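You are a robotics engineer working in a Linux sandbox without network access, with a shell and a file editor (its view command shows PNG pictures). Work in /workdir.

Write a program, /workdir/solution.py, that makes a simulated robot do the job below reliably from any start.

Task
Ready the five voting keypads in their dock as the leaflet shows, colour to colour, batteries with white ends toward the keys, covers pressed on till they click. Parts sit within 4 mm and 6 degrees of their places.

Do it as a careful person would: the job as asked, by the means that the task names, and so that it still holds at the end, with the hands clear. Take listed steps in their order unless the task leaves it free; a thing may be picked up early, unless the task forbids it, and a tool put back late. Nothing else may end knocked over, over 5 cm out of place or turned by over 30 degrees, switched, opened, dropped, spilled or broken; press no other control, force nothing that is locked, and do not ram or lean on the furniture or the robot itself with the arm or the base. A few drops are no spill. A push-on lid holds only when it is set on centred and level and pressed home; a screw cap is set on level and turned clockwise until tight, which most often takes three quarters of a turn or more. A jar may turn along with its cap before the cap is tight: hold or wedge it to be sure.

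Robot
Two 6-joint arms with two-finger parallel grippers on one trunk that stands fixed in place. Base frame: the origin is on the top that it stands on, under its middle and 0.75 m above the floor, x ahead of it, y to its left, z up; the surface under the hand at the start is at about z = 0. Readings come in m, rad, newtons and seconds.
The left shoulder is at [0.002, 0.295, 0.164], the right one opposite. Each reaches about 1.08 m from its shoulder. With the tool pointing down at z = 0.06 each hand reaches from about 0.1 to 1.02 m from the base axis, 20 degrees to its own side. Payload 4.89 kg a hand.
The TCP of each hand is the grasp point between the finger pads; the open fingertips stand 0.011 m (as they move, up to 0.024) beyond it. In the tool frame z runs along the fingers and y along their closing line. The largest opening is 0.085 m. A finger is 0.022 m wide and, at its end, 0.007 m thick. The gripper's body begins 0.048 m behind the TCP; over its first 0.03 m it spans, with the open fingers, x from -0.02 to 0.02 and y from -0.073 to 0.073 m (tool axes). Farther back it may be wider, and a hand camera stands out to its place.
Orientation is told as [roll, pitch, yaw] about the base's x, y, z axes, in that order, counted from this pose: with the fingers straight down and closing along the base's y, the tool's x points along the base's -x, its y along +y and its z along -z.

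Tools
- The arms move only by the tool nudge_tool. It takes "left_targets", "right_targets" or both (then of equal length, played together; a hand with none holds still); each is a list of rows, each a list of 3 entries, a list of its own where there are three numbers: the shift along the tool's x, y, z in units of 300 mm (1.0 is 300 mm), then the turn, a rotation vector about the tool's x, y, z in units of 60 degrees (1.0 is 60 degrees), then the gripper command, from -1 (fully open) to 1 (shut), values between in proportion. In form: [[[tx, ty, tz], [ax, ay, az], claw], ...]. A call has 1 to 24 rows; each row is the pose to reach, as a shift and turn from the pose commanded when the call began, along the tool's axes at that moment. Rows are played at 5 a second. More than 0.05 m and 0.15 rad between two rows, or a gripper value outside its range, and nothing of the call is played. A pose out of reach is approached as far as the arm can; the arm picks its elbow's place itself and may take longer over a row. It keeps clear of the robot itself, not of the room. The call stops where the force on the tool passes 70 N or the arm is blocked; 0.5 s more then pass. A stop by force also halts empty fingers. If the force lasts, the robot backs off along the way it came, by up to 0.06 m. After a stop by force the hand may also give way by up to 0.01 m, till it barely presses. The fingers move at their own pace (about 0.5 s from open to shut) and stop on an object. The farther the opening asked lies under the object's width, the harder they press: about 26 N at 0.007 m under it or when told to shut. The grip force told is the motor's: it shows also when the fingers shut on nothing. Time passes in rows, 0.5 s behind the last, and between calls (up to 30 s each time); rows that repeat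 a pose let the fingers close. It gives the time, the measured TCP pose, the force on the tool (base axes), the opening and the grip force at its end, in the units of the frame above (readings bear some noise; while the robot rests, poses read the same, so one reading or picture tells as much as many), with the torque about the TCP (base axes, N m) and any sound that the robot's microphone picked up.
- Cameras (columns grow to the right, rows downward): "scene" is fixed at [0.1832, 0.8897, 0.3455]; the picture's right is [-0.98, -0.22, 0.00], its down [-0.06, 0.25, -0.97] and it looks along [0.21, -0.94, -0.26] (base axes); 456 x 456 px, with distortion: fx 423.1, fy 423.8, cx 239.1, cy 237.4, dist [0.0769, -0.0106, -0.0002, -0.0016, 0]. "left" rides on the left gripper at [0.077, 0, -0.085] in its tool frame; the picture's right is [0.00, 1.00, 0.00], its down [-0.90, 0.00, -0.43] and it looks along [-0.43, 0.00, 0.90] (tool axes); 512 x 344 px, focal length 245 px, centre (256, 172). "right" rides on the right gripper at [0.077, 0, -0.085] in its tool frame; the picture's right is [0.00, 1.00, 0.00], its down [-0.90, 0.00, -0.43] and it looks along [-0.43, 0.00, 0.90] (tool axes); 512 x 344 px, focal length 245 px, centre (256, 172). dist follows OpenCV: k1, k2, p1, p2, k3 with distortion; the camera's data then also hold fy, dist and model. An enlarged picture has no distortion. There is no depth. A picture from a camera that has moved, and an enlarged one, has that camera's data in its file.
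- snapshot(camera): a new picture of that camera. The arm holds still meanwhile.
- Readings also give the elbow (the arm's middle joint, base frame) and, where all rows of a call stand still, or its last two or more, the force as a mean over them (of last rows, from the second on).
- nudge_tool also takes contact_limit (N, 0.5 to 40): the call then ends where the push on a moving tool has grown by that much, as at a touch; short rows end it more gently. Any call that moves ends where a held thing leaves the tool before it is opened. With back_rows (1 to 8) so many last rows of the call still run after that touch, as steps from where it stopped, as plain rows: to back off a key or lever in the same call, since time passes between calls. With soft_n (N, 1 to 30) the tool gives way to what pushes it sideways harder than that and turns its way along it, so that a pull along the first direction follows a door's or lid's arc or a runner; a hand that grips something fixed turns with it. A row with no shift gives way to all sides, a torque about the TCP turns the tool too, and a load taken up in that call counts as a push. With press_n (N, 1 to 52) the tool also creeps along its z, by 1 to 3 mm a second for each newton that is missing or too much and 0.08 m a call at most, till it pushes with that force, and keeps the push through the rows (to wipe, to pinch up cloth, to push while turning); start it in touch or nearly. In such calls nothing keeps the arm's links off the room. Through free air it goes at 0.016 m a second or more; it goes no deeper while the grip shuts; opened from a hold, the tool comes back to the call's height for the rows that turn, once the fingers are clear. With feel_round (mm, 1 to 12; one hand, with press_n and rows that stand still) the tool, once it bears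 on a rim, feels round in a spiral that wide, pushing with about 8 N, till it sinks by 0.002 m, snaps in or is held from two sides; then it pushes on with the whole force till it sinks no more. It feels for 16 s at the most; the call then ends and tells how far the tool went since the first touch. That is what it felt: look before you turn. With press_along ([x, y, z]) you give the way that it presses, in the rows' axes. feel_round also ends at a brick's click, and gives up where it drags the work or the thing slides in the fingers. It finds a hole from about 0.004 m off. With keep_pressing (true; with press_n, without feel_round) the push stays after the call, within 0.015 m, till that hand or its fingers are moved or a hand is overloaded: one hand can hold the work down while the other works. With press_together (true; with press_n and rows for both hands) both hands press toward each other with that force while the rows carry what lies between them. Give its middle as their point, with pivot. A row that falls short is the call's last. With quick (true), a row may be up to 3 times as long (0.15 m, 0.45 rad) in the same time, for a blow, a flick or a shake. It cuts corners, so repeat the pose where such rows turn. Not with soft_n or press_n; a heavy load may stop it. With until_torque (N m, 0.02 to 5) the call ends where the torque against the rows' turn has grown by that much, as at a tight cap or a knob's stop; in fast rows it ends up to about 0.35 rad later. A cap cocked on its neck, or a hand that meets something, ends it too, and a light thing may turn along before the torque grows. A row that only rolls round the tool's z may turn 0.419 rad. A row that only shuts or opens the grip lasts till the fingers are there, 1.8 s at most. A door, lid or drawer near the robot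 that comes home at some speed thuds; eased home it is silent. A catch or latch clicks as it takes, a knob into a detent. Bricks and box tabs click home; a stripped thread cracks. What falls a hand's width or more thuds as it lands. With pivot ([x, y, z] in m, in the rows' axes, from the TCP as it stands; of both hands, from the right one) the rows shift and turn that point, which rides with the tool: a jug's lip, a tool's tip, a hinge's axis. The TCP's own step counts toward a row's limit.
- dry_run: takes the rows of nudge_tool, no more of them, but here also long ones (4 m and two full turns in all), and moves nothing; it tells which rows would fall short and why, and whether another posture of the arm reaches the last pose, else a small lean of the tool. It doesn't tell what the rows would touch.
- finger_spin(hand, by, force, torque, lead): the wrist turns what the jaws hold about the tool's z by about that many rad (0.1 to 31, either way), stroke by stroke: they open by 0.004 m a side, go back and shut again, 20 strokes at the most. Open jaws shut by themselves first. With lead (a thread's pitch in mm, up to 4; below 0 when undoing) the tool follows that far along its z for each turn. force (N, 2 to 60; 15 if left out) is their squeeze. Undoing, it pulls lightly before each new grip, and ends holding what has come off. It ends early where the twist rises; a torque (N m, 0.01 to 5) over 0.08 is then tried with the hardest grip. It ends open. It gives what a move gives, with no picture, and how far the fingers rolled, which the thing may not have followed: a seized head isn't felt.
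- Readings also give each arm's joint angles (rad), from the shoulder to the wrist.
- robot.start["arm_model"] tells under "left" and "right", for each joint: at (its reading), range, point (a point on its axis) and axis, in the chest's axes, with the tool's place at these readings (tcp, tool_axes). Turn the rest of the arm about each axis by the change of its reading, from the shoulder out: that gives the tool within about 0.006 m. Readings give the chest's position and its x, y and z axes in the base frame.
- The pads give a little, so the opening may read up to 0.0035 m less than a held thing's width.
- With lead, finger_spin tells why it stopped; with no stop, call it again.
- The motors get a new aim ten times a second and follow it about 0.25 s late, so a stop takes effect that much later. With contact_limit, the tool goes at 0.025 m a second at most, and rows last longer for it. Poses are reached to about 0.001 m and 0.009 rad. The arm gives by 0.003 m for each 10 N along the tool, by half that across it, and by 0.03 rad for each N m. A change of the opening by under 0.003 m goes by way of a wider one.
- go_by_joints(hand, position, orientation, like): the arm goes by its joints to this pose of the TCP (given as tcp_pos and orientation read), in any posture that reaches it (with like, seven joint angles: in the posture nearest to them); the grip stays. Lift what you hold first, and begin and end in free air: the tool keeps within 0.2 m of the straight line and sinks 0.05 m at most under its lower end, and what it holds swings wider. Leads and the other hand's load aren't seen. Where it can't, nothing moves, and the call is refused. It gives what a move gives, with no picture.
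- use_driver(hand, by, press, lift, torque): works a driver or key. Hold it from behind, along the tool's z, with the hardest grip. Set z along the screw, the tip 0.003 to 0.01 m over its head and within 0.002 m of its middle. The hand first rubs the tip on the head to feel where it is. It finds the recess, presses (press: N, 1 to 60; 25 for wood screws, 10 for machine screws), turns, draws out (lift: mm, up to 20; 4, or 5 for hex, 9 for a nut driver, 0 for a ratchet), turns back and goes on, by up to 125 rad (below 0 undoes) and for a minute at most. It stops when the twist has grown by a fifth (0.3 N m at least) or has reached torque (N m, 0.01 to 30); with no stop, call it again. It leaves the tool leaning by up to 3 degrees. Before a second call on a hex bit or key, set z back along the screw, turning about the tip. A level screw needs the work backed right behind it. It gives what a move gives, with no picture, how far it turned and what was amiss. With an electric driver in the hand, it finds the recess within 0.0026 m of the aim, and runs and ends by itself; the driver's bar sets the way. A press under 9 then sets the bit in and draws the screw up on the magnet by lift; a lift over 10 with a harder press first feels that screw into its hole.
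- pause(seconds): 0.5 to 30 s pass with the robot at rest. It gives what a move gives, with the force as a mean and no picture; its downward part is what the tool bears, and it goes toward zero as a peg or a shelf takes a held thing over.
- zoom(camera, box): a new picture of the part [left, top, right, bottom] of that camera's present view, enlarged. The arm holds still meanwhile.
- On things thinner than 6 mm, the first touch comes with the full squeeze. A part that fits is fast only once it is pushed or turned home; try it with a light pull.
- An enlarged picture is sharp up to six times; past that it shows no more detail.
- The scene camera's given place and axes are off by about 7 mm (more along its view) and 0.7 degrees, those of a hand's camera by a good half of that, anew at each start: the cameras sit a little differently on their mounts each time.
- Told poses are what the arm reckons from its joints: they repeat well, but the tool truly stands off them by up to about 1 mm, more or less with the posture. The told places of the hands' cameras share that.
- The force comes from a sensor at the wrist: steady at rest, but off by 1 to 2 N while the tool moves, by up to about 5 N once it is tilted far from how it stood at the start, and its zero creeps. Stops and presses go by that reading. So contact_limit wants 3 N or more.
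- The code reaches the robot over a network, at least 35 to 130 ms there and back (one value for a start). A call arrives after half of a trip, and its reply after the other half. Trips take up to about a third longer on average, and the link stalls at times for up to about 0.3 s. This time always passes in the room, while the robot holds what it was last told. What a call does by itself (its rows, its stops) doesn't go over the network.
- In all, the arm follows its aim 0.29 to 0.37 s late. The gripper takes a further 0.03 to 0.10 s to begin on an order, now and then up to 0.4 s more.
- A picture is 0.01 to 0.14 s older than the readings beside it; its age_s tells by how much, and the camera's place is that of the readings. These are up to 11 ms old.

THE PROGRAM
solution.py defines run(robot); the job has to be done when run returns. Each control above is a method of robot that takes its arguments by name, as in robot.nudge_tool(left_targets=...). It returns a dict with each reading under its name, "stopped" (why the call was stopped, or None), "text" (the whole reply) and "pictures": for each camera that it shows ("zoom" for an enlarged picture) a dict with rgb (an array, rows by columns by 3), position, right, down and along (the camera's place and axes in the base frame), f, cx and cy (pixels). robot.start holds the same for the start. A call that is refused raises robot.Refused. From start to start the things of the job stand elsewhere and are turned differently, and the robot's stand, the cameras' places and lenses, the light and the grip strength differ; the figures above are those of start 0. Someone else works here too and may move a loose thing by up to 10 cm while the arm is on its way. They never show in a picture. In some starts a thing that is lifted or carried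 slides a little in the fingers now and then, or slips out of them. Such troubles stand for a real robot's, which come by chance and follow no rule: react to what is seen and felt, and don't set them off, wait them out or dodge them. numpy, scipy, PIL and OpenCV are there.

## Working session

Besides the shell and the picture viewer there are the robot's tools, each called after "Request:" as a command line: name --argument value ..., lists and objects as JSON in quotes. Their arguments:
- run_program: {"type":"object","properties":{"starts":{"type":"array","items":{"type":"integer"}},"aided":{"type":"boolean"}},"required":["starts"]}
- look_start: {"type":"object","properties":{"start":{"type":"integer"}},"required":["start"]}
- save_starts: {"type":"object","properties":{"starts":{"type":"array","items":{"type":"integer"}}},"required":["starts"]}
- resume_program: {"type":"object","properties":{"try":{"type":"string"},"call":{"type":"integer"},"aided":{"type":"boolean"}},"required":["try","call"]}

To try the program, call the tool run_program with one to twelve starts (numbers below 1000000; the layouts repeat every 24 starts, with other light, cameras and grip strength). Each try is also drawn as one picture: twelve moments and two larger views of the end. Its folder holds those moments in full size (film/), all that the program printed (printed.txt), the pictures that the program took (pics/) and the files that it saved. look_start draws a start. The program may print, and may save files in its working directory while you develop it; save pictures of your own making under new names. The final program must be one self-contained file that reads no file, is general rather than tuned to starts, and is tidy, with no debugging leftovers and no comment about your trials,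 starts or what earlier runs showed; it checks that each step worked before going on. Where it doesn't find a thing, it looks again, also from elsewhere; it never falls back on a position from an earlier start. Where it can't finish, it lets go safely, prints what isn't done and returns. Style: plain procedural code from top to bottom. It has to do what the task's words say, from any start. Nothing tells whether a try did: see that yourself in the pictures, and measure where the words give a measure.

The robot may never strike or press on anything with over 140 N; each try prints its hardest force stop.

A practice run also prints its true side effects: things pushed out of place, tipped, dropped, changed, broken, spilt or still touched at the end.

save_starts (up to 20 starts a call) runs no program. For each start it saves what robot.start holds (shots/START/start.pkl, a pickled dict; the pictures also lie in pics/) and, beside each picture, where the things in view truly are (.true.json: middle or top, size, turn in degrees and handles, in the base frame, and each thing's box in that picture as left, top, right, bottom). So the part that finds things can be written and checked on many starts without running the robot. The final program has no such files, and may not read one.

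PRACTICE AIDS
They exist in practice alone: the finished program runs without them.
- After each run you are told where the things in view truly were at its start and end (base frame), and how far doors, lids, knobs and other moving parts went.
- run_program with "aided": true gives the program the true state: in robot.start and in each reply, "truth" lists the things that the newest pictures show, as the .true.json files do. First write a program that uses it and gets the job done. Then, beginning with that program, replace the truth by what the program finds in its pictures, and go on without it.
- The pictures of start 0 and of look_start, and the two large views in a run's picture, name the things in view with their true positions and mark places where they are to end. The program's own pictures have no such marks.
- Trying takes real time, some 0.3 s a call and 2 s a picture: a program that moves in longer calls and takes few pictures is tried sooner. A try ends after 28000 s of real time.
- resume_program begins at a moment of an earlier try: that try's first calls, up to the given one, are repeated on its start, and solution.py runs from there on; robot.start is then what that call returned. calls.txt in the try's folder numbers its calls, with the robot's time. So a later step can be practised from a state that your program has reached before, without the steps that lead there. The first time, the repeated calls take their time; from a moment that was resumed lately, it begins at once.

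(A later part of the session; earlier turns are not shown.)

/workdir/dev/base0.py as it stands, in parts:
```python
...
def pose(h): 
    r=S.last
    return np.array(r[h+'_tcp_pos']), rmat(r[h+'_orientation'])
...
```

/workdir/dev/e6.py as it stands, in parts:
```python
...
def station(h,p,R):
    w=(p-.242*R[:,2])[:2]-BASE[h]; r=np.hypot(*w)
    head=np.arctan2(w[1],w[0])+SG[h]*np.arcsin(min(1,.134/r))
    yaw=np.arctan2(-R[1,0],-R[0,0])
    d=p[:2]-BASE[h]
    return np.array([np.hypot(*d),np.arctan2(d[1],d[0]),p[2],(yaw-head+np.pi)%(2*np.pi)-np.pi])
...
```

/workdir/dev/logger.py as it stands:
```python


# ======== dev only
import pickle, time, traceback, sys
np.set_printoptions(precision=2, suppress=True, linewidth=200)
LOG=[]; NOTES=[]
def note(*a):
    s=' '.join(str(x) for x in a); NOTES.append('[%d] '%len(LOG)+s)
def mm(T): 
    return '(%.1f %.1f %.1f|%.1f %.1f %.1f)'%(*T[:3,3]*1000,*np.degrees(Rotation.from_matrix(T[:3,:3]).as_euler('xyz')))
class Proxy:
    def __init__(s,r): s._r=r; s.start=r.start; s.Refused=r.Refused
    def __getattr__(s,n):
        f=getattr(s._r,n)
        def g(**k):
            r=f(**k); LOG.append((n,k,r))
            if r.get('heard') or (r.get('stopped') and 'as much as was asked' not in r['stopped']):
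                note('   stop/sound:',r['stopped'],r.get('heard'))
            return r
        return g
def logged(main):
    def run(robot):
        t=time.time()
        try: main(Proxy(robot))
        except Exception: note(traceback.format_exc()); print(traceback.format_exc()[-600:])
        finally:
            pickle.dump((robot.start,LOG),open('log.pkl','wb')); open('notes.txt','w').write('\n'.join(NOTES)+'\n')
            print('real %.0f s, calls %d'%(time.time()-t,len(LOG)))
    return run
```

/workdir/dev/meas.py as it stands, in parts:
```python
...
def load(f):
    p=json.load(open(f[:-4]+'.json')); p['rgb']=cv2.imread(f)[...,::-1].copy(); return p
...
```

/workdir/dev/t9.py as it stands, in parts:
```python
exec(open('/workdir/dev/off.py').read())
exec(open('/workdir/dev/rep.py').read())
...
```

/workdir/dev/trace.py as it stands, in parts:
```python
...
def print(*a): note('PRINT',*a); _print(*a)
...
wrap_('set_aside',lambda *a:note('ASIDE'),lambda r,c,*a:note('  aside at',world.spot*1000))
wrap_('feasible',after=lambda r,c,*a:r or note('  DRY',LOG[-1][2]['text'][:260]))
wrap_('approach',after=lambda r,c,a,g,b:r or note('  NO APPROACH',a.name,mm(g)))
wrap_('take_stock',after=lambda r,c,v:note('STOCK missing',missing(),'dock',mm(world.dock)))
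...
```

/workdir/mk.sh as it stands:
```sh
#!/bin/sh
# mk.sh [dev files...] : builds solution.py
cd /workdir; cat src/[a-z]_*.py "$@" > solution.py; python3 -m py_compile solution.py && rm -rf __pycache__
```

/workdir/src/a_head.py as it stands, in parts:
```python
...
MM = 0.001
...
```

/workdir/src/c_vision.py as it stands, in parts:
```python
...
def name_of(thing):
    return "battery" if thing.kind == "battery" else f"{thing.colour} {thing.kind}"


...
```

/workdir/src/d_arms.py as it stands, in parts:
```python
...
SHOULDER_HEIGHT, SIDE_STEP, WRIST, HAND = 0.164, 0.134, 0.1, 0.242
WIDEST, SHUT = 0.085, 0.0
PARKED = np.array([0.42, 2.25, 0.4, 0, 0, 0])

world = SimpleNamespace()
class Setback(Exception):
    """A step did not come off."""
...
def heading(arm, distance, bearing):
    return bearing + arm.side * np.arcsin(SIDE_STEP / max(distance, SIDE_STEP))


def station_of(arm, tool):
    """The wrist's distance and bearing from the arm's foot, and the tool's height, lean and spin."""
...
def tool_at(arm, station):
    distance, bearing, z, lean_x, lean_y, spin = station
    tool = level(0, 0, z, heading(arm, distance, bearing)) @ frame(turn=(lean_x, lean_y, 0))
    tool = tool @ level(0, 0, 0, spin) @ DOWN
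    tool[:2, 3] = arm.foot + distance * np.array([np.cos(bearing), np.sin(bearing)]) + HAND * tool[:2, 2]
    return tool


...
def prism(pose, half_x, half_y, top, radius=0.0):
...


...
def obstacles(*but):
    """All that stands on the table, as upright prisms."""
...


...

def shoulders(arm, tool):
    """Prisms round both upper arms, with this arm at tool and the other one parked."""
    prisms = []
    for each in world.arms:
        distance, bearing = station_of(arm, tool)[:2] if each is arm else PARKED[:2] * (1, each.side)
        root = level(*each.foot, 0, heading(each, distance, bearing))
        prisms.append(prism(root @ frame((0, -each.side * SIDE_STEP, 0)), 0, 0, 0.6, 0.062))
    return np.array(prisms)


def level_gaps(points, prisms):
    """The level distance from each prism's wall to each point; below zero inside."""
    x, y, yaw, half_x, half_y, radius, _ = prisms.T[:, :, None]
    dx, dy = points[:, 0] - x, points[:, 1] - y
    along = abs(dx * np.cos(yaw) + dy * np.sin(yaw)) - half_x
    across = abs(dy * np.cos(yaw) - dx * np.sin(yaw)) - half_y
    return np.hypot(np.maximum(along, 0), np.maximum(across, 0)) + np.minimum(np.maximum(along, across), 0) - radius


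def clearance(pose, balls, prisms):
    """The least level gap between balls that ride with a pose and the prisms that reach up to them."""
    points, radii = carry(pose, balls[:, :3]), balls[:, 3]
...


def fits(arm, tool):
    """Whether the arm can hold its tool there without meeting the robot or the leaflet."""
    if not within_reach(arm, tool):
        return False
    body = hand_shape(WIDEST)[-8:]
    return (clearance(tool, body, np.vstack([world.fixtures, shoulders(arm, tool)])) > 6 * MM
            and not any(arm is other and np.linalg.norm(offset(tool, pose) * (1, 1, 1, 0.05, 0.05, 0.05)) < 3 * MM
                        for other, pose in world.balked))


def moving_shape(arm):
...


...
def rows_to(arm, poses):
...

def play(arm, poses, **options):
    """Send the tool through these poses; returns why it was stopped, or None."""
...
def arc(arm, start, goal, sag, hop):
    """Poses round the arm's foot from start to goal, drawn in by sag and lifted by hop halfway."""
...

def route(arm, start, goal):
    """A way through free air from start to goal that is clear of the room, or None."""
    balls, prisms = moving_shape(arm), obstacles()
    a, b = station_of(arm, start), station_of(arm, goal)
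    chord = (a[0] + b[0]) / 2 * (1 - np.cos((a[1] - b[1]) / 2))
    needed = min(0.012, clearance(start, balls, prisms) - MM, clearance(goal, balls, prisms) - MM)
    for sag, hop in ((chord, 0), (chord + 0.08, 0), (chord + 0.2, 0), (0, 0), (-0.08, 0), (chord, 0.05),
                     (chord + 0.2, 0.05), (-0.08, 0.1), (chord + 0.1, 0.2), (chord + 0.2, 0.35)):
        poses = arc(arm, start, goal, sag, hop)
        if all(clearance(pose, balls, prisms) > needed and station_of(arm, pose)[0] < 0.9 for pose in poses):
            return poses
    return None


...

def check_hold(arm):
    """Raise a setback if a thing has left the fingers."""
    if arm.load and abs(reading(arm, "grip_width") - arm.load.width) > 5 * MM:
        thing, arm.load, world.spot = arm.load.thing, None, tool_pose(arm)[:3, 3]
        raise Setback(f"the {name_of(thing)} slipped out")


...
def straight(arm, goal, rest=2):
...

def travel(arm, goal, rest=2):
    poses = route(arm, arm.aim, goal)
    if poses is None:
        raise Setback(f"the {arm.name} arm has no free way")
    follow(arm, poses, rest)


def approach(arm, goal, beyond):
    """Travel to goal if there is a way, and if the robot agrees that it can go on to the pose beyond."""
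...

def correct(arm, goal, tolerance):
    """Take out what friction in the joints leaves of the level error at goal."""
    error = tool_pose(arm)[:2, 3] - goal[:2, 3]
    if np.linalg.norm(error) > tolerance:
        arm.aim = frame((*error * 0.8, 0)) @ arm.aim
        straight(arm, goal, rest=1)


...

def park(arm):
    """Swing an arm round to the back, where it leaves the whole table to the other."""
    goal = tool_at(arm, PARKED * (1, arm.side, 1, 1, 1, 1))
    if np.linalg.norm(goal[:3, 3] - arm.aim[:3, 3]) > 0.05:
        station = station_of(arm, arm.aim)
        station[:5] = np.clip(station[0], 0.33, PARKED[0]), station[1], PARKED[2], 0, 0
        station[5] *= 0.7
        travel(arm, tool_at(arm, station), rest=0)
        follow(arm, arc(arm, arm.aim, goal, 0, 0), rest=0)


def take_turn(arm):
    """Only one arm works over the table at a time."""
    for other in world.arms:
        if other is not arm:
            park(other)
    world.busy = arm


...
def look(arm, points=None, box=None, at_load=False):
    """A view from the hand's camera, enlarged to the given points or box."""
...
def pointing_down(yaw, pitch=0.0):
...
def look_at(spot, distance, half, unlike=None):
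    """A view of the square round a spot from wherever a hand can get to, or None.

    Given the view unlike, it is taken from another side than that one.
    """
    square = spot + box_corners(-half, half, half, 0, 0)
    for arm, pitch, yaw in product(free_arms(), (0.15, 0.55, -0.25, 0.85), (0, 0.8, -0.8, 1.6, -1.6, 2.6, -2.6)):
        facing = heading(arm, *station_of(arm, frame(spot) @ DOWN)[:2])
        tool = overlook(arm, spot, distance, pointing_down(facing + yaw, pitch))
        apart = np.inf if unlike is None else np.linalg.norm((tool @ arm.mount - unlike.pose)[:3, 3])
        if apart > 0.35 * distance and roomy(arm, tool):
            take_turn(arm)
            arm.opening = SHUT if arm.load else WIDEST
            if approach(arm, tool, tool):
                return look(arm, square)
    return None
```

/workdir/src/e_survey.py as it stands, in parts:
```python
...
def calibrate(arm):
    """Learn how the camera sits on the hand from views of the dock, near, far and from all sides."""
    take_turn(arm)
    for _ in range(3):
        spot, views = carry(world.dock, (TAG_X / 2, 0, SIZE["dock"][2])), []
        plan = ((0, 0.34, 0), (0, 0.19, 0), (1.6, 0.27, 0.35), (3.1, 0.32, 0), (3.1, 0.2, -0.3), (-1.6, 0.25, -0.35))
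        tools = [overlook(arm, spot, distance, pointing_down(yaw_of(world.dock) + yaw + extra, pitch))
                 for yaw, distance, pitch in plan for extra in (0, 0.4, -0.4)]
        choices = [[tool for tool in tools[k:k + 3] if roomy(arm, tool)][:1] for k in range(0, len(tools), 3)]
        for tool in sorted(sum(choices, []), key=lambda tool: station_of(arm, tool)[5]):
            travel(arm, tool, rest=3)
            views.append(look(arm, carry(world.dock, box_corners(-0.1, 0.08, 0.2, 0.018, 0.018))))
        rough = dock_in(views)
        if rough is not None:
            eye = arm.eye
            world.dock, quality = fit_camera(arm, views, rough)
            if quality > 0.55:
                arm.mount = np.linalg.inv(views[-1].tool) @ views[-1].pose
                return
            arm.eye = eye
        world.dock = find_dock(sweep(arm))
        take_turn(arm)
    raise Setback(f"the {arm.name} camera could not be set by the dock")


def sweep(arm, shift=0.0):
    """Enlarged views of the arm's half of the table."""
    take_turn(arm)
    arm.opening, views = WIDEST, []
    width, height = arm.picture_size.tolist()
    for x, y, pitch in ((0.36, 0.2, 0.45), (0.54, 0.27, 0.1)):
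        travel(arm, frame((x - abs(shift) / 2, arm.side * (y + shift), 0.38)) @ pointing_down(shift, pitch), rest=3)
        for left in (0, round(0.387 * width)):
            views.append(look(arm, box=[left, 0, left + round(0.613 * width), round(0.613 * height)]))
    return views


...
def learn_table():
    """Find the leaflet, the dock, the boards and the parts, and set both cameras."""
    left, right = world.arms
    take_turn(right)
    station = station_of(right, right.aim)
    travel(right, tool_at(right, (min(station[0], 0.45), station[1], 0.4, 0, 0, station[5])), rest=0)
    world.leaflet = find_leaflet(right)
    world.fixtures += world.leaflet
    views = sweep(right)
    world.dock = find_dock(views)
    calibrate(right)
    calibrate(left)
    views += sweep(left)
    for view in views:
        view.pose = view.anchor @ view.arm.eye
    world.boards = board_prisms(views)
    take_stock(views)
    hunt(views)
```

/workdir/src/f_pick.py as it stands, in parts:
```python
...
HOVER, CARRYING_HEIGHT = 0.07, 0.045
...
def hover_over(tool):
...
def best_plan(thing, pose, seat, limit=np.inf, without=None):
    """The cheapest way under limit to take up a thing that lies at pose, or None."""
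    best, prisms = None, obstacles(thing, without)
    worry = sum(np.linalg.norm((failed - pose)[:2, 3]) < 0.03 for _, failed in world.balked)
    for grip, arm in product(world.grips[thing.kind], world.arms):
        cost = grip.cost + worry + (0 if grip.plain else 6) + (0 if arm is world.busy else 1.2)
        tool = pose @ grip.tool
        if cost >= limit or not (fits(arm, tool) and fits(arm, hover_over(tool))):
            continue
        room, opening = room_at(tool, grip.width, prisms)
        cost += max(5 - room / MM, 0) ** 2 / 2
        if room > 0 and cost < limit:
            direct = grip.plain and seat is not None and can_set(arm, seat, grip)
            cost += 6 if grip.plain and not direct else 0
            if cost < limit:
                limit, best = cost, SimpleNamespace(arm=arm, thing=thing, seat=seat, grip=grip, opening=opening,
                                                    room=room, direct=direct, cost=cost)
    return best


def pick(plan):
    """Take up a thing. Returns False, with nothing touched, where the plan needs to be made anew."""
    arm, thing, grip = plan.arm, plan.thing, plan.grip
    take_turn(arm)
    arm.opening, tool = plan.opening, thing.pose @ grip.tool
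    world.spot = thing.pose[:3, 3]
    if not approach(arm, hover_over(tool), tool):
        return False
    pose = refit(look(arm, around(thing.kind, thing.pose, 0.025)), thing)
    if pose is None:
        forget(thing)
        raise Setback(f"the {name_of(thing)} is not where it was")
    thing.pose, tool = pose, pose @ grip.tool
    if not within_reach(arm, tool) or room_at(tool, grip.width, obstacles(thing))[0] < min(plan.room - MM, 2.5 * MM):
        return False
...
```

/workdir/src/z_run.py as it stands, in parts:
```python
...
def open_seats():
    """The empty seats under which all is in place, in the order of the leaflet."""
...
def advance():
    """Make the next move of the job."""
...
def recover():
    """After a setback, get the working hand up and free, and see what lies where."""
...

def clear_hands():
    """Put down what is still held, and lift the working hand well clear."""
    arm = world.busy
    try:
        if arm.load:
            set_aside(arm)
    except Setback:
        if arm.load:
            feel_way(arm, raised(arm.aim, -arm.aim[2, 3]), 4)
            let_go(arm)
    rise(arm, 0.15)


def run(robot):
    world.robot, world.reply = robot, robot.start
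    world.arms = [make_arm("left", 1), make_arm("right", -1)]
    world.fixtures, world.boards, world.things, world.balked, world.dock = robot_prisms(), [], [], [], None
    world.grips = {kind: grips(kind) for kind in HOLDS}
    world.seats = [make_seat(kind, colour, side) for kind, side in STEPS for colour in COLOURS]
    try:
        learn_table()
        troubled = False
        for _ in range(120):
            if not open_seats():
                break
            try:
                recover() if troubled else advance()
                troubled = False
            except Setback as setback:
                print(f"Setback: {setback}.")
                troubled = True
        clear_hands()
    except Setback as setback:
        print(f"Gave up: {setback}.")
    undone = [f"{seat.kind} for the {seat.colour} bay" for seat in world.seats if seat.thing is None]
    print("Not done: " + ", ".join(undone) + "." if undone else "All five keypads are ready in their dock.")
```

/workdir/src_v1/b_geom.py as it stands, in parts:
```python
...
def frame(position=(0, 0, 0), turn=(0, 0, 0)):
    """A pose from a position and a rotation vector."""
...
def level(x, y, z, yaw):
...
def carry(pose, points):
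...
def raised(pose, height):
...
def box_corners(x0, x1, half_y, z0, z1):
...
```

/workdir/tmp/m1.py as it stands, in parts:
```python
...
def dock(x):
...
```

```bash
cd /workdir && cat > dev/ed.py <<'EOF'
def sub(path, old, new, count=1):
    path='/workdir/'+path
    s=open(path).read()
    assert old in s, (path, old)
    open(path,'w').write(s.replace(old,new,count))
def cut(path, start, end, new):
    path='/workdir/'+path
    s=open(path).read()
    i=s.index(start); j=s.index(end,i) if end else len(s)
    open(path,'w').write(s[:i]+new+s[j:])
H,G,V,A,S,P,L,Z=['src/%s.py'%n for n in 'a_head b_geom c_vision d_arms e_survey f_pick g_place z_run'.split()]
EOF
python3 - <<'EOF'
exec(open('/workdir/dev/ed.py').read())
sub(A,'PARKED = np.array([0.42, 2.25, 0.4, 0, 0, 0])','PARKED = np.array([0.45, 2.58, 0.55, 0, 0, 0])')
cut(A,'def shoulders(','def level_gaps','''def shoulders(arm, tool):
    """Prisms round both upper arms, with this arm at tool and the other one parked and given a wide berth."""
    prisms = []
    for each in world.arms:
        distance, bearing = station_of(arm, tool)[:2] if each is arm else PARKED[:2] * (1, each.side)
        root, radius = level(*each.foot, 0, heading(each, distance, bearing)), 0.062 if each is arm else 0.08
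        prisms += [prism(root @ frame((0, -each.side * SIDE_STEP, 0)), 0, 0, 0.6, radius), prism(root, 0, 0, 0.23, radius)]
    return np.array(prisms)


''')
sub(A,'(1, 1, 1, 0.05, 0.05, 0.05)) < 3 * MM','(1, 1, 1, 0.05, 0.05, 0.05)) < 6 * MM')
cut(A,'def route(arm','def check_hold','''def routes(arm, goal):
    """Ways through free air to goal that are clear of the room, the most direct first."""
    balls, prisms = moving_shape(arm), obstacles()
    a, b = station_of(arm, arm.aim), station_of(arm, goal)
    chord = (a[0] + b[0]) / 2 * (1 - np.cos((a[1] - b[1]) / 2))
    needed = min(0.012, clearance(arm.aim, balls, prisms) - MM, clearance(goal, balls, prisms) - MM)
    for sag, hop in ((chord, 0), (chord + 0.08, 0), (chord + 0.2, 0), (0, 0), (-0.08, 0), (chord, 0.05),
                     (chord + 0.2, 0.05), (-0.08, 0.1), (chord + 0.1, 0.2), (chord + 0.2, 0.35)):
        poses = arc(arm, arm.aim, goal, sag, hop)
        if all(clearance(pose, balls, prisms) > needed and station_of(arm, pose)[0] < 0.93 for pose in poses):
            yield poses


def from_post(pose):
    """The level way to a pose from the nearest of the robot's posts: its mast and the arms' feet."""
    return min((pose[:2, 3] - post for post in [(0, 0)] + [arm.foot for arm in world.arms]), key=np.linalg.norm)


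def outward(pose, distance):
    return frame((*from_post(pose) * distance / np.linalg.norm(from_post(pose)), 0)) @ pose


def near_robot(poses):
    return any(np.linalg.norm(from_post(pose)) < 0.3 for pose in poses)


def feasible(arm, poses):
    """Whether the robot can follow these poses without meeting itself."""
    return not near_robot(poses) or "every row is in reach" in world.robot.dry_run(**rows_to(arm, poses))["text"]


''')
cut(A,'def travel(arm','def correct','''def approach(arm, goal, *beyond):
    """Travel to goal, if the robot can get there and on through the poses beyond with room to spare."""
    checks = [*beyond, *(outward(pose, -6 * MM) for pose in beyond[::-1])]
    for _ in range(6):
        for way in routes(arm, goal):
            whole = len(way) <= 16 or not near_robot(way + checks)
            leg = way if whole else way[:-10][:20]
            if feasible(arm, leg + checks * whole):
                break
        else:
            break
        follow(arm, leg, rest=3 * whole)
        if whole:
            return True
    world.balked += [(arm, pose) for pose in (goal, *beyond)]
    return False


def travel(arm, goal):
    if not approach(arm, goal):
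        raise Setback(f"the {arm.name} arm has no free way")


def rise(arm, height):
    """Go up until the fingers and what they hold are at that height, aslant if the robot is in the way."""
    balls = moving_shape(arm)
    lack = height - (carry(arm.aim, balls[:, :3])[:, 2] - balls[:, 3]).min()
    for slant in (0, 0.3, 0.7, 1.5) if lack > 0 else ():
        goal = outward(raised(arm.aim, lack), slant * lack)
        if feasible(arm, [goal]):
            return straight(arm, goal, rest=0)


''')
cut(A,'def park(arm)','def take_turn','''def park(arm):
    """Swing an arm round to the back, where it leaves the whole table to the other."""
    goal = tool_at(arm, PARKED * (1, arm.side, 1, 1, 1, 1))
    if np.linalg.norm(goal[:3, 3] - arm.aim[:3, 3]) > 0.05:
        distance, bearing, _, _, _, spin = station_of(arm, arm.aim)
        travel(arm, tool_at(arm, (np.clip(distance, 0.33, 0.42), bearing, 0.4, 0, 0, 0.7 * spin)))
        follow(arm, arc(arm, arm.aim, goal, 0, 0), rest=0)


''')
sub(A,'if approach(arm, tool, tool):','if approach(arm, tool):')
sub(S,'''            travel(arm, tool, rest=3)
            views.append(look(arm, carry(world.dock, box_corners(-0.1, 0.08, 0.2, 0.018, 0.018))))''','''            if approach(arm, tool):
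                views.append(look(arm, carry(world.dock, box_corners(-0.1, 0.08, 0.2, 0.018, 0.018))))''')
sub(S,'pointing_down(shift, pitch), rest=3)','pointing_down(shift, pitch))')
sub(S,'0, 0, station[5])), rest=0)','0, 0, station[5])))')
sub(P,'if not approach(arm, hover_over(tool), tool):','if not approach(arm, hover_over(tool), tool, raised(tool, CARRYING_HEIGHT)):')
sub(P,"    worry = sum(np.linalg.norm((failed - pose)[:2, 3]) < 0.03 for _, failed in world.balked)","    worry = min(sum(np.linalg.norm((failed - pose)[:2, 3]) < 0.03 for _, failed in world.balked) / 2, 3)")
cut(Z,'        troubled = False\n        for _ in range(120)','        clear_hands()','''        setbacks, troubled = 0, False
        for _ in range(250):
            if setbacks > 30 or not open_seats():
                break
            try:
                recover() if troubled else advance()
                troubled = False
            except Setback as setback:
                print(f"Setback: {setback}.")
                setbacks, troubled = setbacks + 1, True
''')
sub('dev/trace.py',"lambda r,c,a,g,b:r or note","lambda r,c,a,g,*b:r or note")
sub('dev/trace.py',"LOG[-1][2]['text'][:260]","LOG[-1][2]['text'][:150]")
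EOF
cat > dev/drop.py <<'EOF'
# forced drops: opens the fingers at a random row of the carry
CAP=1300
RNG=None; DROPS={'keypad':2,'battery':5,'cover':3}; ARMED=[False]
_follow=follow; _set_in=set_in
def set_in(arm,seat):
    global RNG
    if RNG is None: RNG=np.random.default_rng(int(abs(world.robot.start['left_tcp_pos'][0]+world.dock[0,3])*1e6))
    ARMED[0]=DROPS[seat.kind]>0 and RNG.random()<0.55
    try: return _set_in(arm,seat)
    finally: ARMED[0]=False
def follow(arm,poses,rest=2):
    if ARMED[0] and arm.load and rest==3:
        ARMED[0]=False; DROPS[arm.load.thing.kind]-=1
        poses=(poses+poses[-1:]*3)
        k=int(RNG.integers(max(1,len(poses)//3),len(poses)))
        if k>18: play(arm,poses[:k-12]); poses=poses[k-12:]; k=12
        part=(poses+poses[-1:]*3)[:k+2]
        rows=rows_to(arm,part); key=list(rows)[0]
        for row in rows[key][k:]: row[2]=float(np.clip(1-2*(arm.load.width+0.012)/WIDEST,-1,1))
        world.reply=world.robot.nudge_tool(**rows); arm.aim=part[-1].copy()
        note('FORCED DROP',name_of(arm.load.thing),'at',mm(part[k]@arm.load.in_hand),world.reply.get('heard'))
        play(arm,[arm.aim]*2); check_hold(arm)
        note('  still held'); return _follow(arm,poses[k+2:] or poses[-1:],rest)
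    return _follow(arm,poses,rest)
EOF
./mk.sh dev/logger.py dev/drop.py dev/trace.py
```

```text
(no output)
```

Request:
run_program --starts '[86,74,81]'

```text
start 86: the program ran to its end; ended at 1105 s after 722 calls; force stops 0; side effects: none; picture: runs/017_start86/film.png
truly, at the start (base frame, m): keypad dock middle [0.275, 0.085, 0.009], turned 149.0 degrees; voting keypad middle [0.476, 0.369, 0.021], turned -92.0 degrees; voting keypad middle [0.224, 0.42, 0.021], turned 58.0 degrees; voting keypad middle [0.548, 0.367, 0.021], turned -92.0 degrees; voting keypad middle [0.332, 0.373, 0.021], turned -92.0 degrees; voting keypad middle [0.404, 0.371, 0.021], turned -92.0 degrees; battery middle [0.397, -0.253, 0.015], turned -169.0 degrees; battery middle [0.224, -0.084, 0.007], turned 44.0 degrees; battery cover middle [0.231, -0.346, 0.013], turned -170.0 degrees; battery middle [0.561, 0.158, 0.007], turned -75.0 degrees; battery middle [0.654, -0.334, 0.007], turned 25.0 degrees; battery cover middle [0.485, -0.334, 0.013], turned 97.0 degrees; battery middle [0.223, -0.206, 0.013], turned 12.0 degrees; battery middle [0.169, -0.272, 0.007], turned 130.0 degrees; battery cover middle [0.374, -0.482, 0.005], turned -105.0 degrees; battery middle [0.462, -0.43, 0.007], turned -175.0 degrees
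truly, at the end (base frame, m): keypad dock middle [0.275, 0.085, 0.009], turned 149.0 degrees; voting keypad middle [0.399, 0.004, 0.021], turned -121.0 degrees; voting keypad middle [0.335, 0.041, 0.021], turned -121.0 degrees; voting keypad middle [0.272, 0.079, 0.021], turned -121.0 degrees; voting keypad middle [0.208, 0.116, 0.021], turned -121.0 degrees; voting keypad middle [0.145, 0.155, 0.021], turned -121.0 degrees; battery middle [0.424, 0.028, 0.02], turned -121.0 degrees; battery cover middle [0.416, 0.033, 0.029], turned 59.0 degrees; battery middle [0.297, 0.103, 0.02], turned -121.0 degrees; battery cover middle [0.352, 0.07, 0.029], turned -121.0 degrees; battery middle [0.281, 0.113, 0.02], turned -121.0 degrees; battery cover middle [0.289, 0.108, 0.029], turned 59.0 degrees; battery cover middle [0.226, 0.146, 0.029], turned -121.0 degrees; battery cover middle [0.162, 0.184, 0.029], turned 59.0 degrees; keypad board middle [0.404, 0.371, 0.004], turned -92.0 degrees; battery board middle [0.408, -0.26, 0.006], turned -90.0 degrees
Setback: the green keypad slipped out.
Setback: the green keypad slipped out.
Setback: the battery slipped out.
Setback: the battery slipped out.
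Setback: the battery slipped out.
Setback: the battery was not gripped.
Setback: the battery slipped out.
Setback: the battery slipped out.
Setback: the orange cover slipped out.
Setback: the orange cover slipped out.
Setback: the orange cover slipped out.
All five keypads are ready in their dock.
real 1602 s, calls 722

start 74: the program ran to its end; ended at 1171 s after 847 calls; force stops 0; side effects: none; picture: runs/017_start74/film.png
truly, at the start (base frame, m): keypad dock middle [0.34, 0.07, 0.009], turned -90.0 degrees; voting keypad middle [0.483, 0.225, 0.017], turned 89.0 degrees; voting keypad middle [0.141, 0.154, 0.013], turned -4.0 degrees; voting keypad middle [0.552, 0.365, 0.021], turned -90.0 degrees; voting keypad middle [0.194, 0.355, 0.018], turned -153.0 degrees; voting keypad middle [0.408, 0.365, 0.021], turned -90.0 degrees; battery middle [0.185, 0.036, 0.007], turned 5.0 degrees; battery middle [0.556, -0.041, 0.007], turned -30.0 degrees; battery cover middle [0.177, -0.071, 0.005], turned -169.0 degrees; battery middle [0.544, -0.318, 0.015], turned 105.0 degrees; battery middle [0.547, 0.125, 0.007], turned -48.0 degrees; battery cover middle [0.655, -0.174, 0.005], turned -60.0 degrees; battery middle [0.316, -0.294, 0.015], turned 48.0 degrees; battery middle [0.494, -0.045, 0.007], turned -104.0 degrees; battery cover middle [0.408, -0.334, 0.013], turned -90.0 degrees; battery middle [0.379, -0.42, 0.007], turned -14.0 degrees
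truly, at the end (base frame, m): keypad dock middle [0.34, 0.07, 0.009], turned -90.0 degrees; voting keypad middle [0.347, 0.217, 0.021], turned 0.0 degrees; voting keypad middle [0.347, 0.143, 0.021], turned 0.0 degrees; voting keypad middle [0.348, 0.07, 0.021], turned 0.0 degrees; voting keypad middle [0.348, -0.004, 0.021], turned 0.0 degrees; voting keypad middle [0.348, -0.077, 0.021], turned 0.0 degrees; battery cover middle [0.313, 0.217, 0.029], turned 180.0 degrees; battery middle [0.314, 0.06, 0.02], turned 0.0 degrees; battery middle [0.314, -0.068, 0.02], turned 0.0 degrees; battery cover middle [0.313, 0.143, 0.029], turned -180.0 degrees; battery cover middle [0.314, 0.07, 0.029], turned 0.0 degrees; battery middle [0.313, 0.134, 0.02], turned 0.0 degrees; battery cover middle [0.314, -0.004, 0.029], turned -180.0 degrees; battery middle [0.314, 0.079, 0.02], turned 0.0 degrees; battery cover middle [0.314, -0.077, 0.029], turned 0.0 degrees; keypad board middle [0.408, 0.365, 0.004], turned -90.0 degrees
Setback: the green keypad slipped out.
Setback: the green keypad slipped out.
Setback: the battery slipped out.
Setback: the battery slipped out.
Setback: the battery slipped out.
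Setback: the battery slipped out.
Setback: the battery slipped out.
Setback: the battery is not where it was.
Setback: the battery was not gripped.
Setback: the blue cover slipped out.
Setback: the blue cover slipped out.
Setback: the blue cover slipped out.
Setback: the green cover was not gripped.
Setback: the green cover was not gripped.
Setback: the green cover was not gripped.
Setback: the green cover was not gripped.
All five keypads are ready in their dock.
real 1731 s, calls 847

start 81: the program ran to its end; ended at 1140 s after 907 calls; force stops 0; side effects: none; picture: runs/017_start81/film.png
truly, at the start (base frame, m): keypad dock middle [0.329, 0.061, 0.009], turned -92.0 degrees; voting keypad middle [0.477, 0.366, 0.021], turned -92.0 degrees; voting keypad middle [0.193, 0.354, 0.018], turned -59.0 degrees; voting keypad middle [0.552, 0.33, 0.021], turned 94.0 degrees; voting keypad middle [0.333, 0.37, 0.021], turned -92.0 degrees; voting keypad middle [0.405, 0.368, 0.021], turned -92.0 degrees; battery middle [0.53, -0.071, 0.007], turned -177.0 degrees; battery middle [0.651, -0.327, 0.007], turned 80.0 degrees; battery cover middle [0.339, -0.396, 0.01], turned -19.0 degrees; battery middle [0.466, 0.116, 0.007], turned 33.0 degrees; battery middle [0.449, -0.069, 0.007], turned 101.0 degrees; battery cover middle [0.607, -0.222, 0.011], turned 154.0 degrees; battery middle [0.576, -0.349, 0.015], turned 84.0 degrees; battery cover middle [0.253, -0.233, 0.013], turned 81.0 degrees; battery middle [0.236, -0.167, 0.015], turned -152.0 degrees; battery middle [0.524, 0.04, 0.007], turned -175.0 degrees
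truly, at the end (base frame, m): keypad dock middle [0.329, 0.061, 0.009], turned -92.0 degrees; voting keypad middle [0.343, 0.209, 0.021], turned -2.0 degrees; voting keypad middle [0.339, 0.135, 0.021], turned -3.0 degrees; voting keypad middle [0.336, 0.061, 0.021], turned -2.0 degrees; voting keypad middle [0.333, -0.013, 0.021], turned -2.0 degrees; voting keypad middle [0.33, -0.087, 0.021], turned -2.0 degrees; battery middle [0.309, 0.22, 0.02], turned -3.0 degrees; battery cover middle [0.309, 0.211, 0.029], turned 178.0 degrees; battery middle [0.302, 0.053, 0.02], turned -3.0 degrees; battery middle [0.303, 0.071, 0.02], turned -3.0 degrees; battery cover middle [0.306, 0.137, 0.029], turned -2.0 degrees; battery cover middle [0.302, 0.062, 0.029], turned -2.0 degrees; battery middle [0.298, -0.021, 0.02], turned -2.0 degrees; battery middle [0.305, 0.127, 0.02], turned -3.0 degrees; battery cover middle [0.299, -0.012, 0.029], turned -2.0 degrees; battery cover middle [0.296, -0.086, 0.029], turned 178.0 degrees
Setback: the red keypad slipped out.
Setback: the red keypad slipped out.
Setback: the battery slipped out.
Setback: the battery slipped out.
Setback: the battery was not gripped.
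Setback: the battery did not click in.
Setback: the battery slipped out.
Setback: the battery slipped out.
Setback: the battery slipped out.
Setback: the orange cover slipped out.
Setback: the orange cover slipped out.
Setback: the orange cover slipped out.
Setback: the green cover slipped out.
All five keypads are ready in their dock.
real 1724 s, calls 907
```

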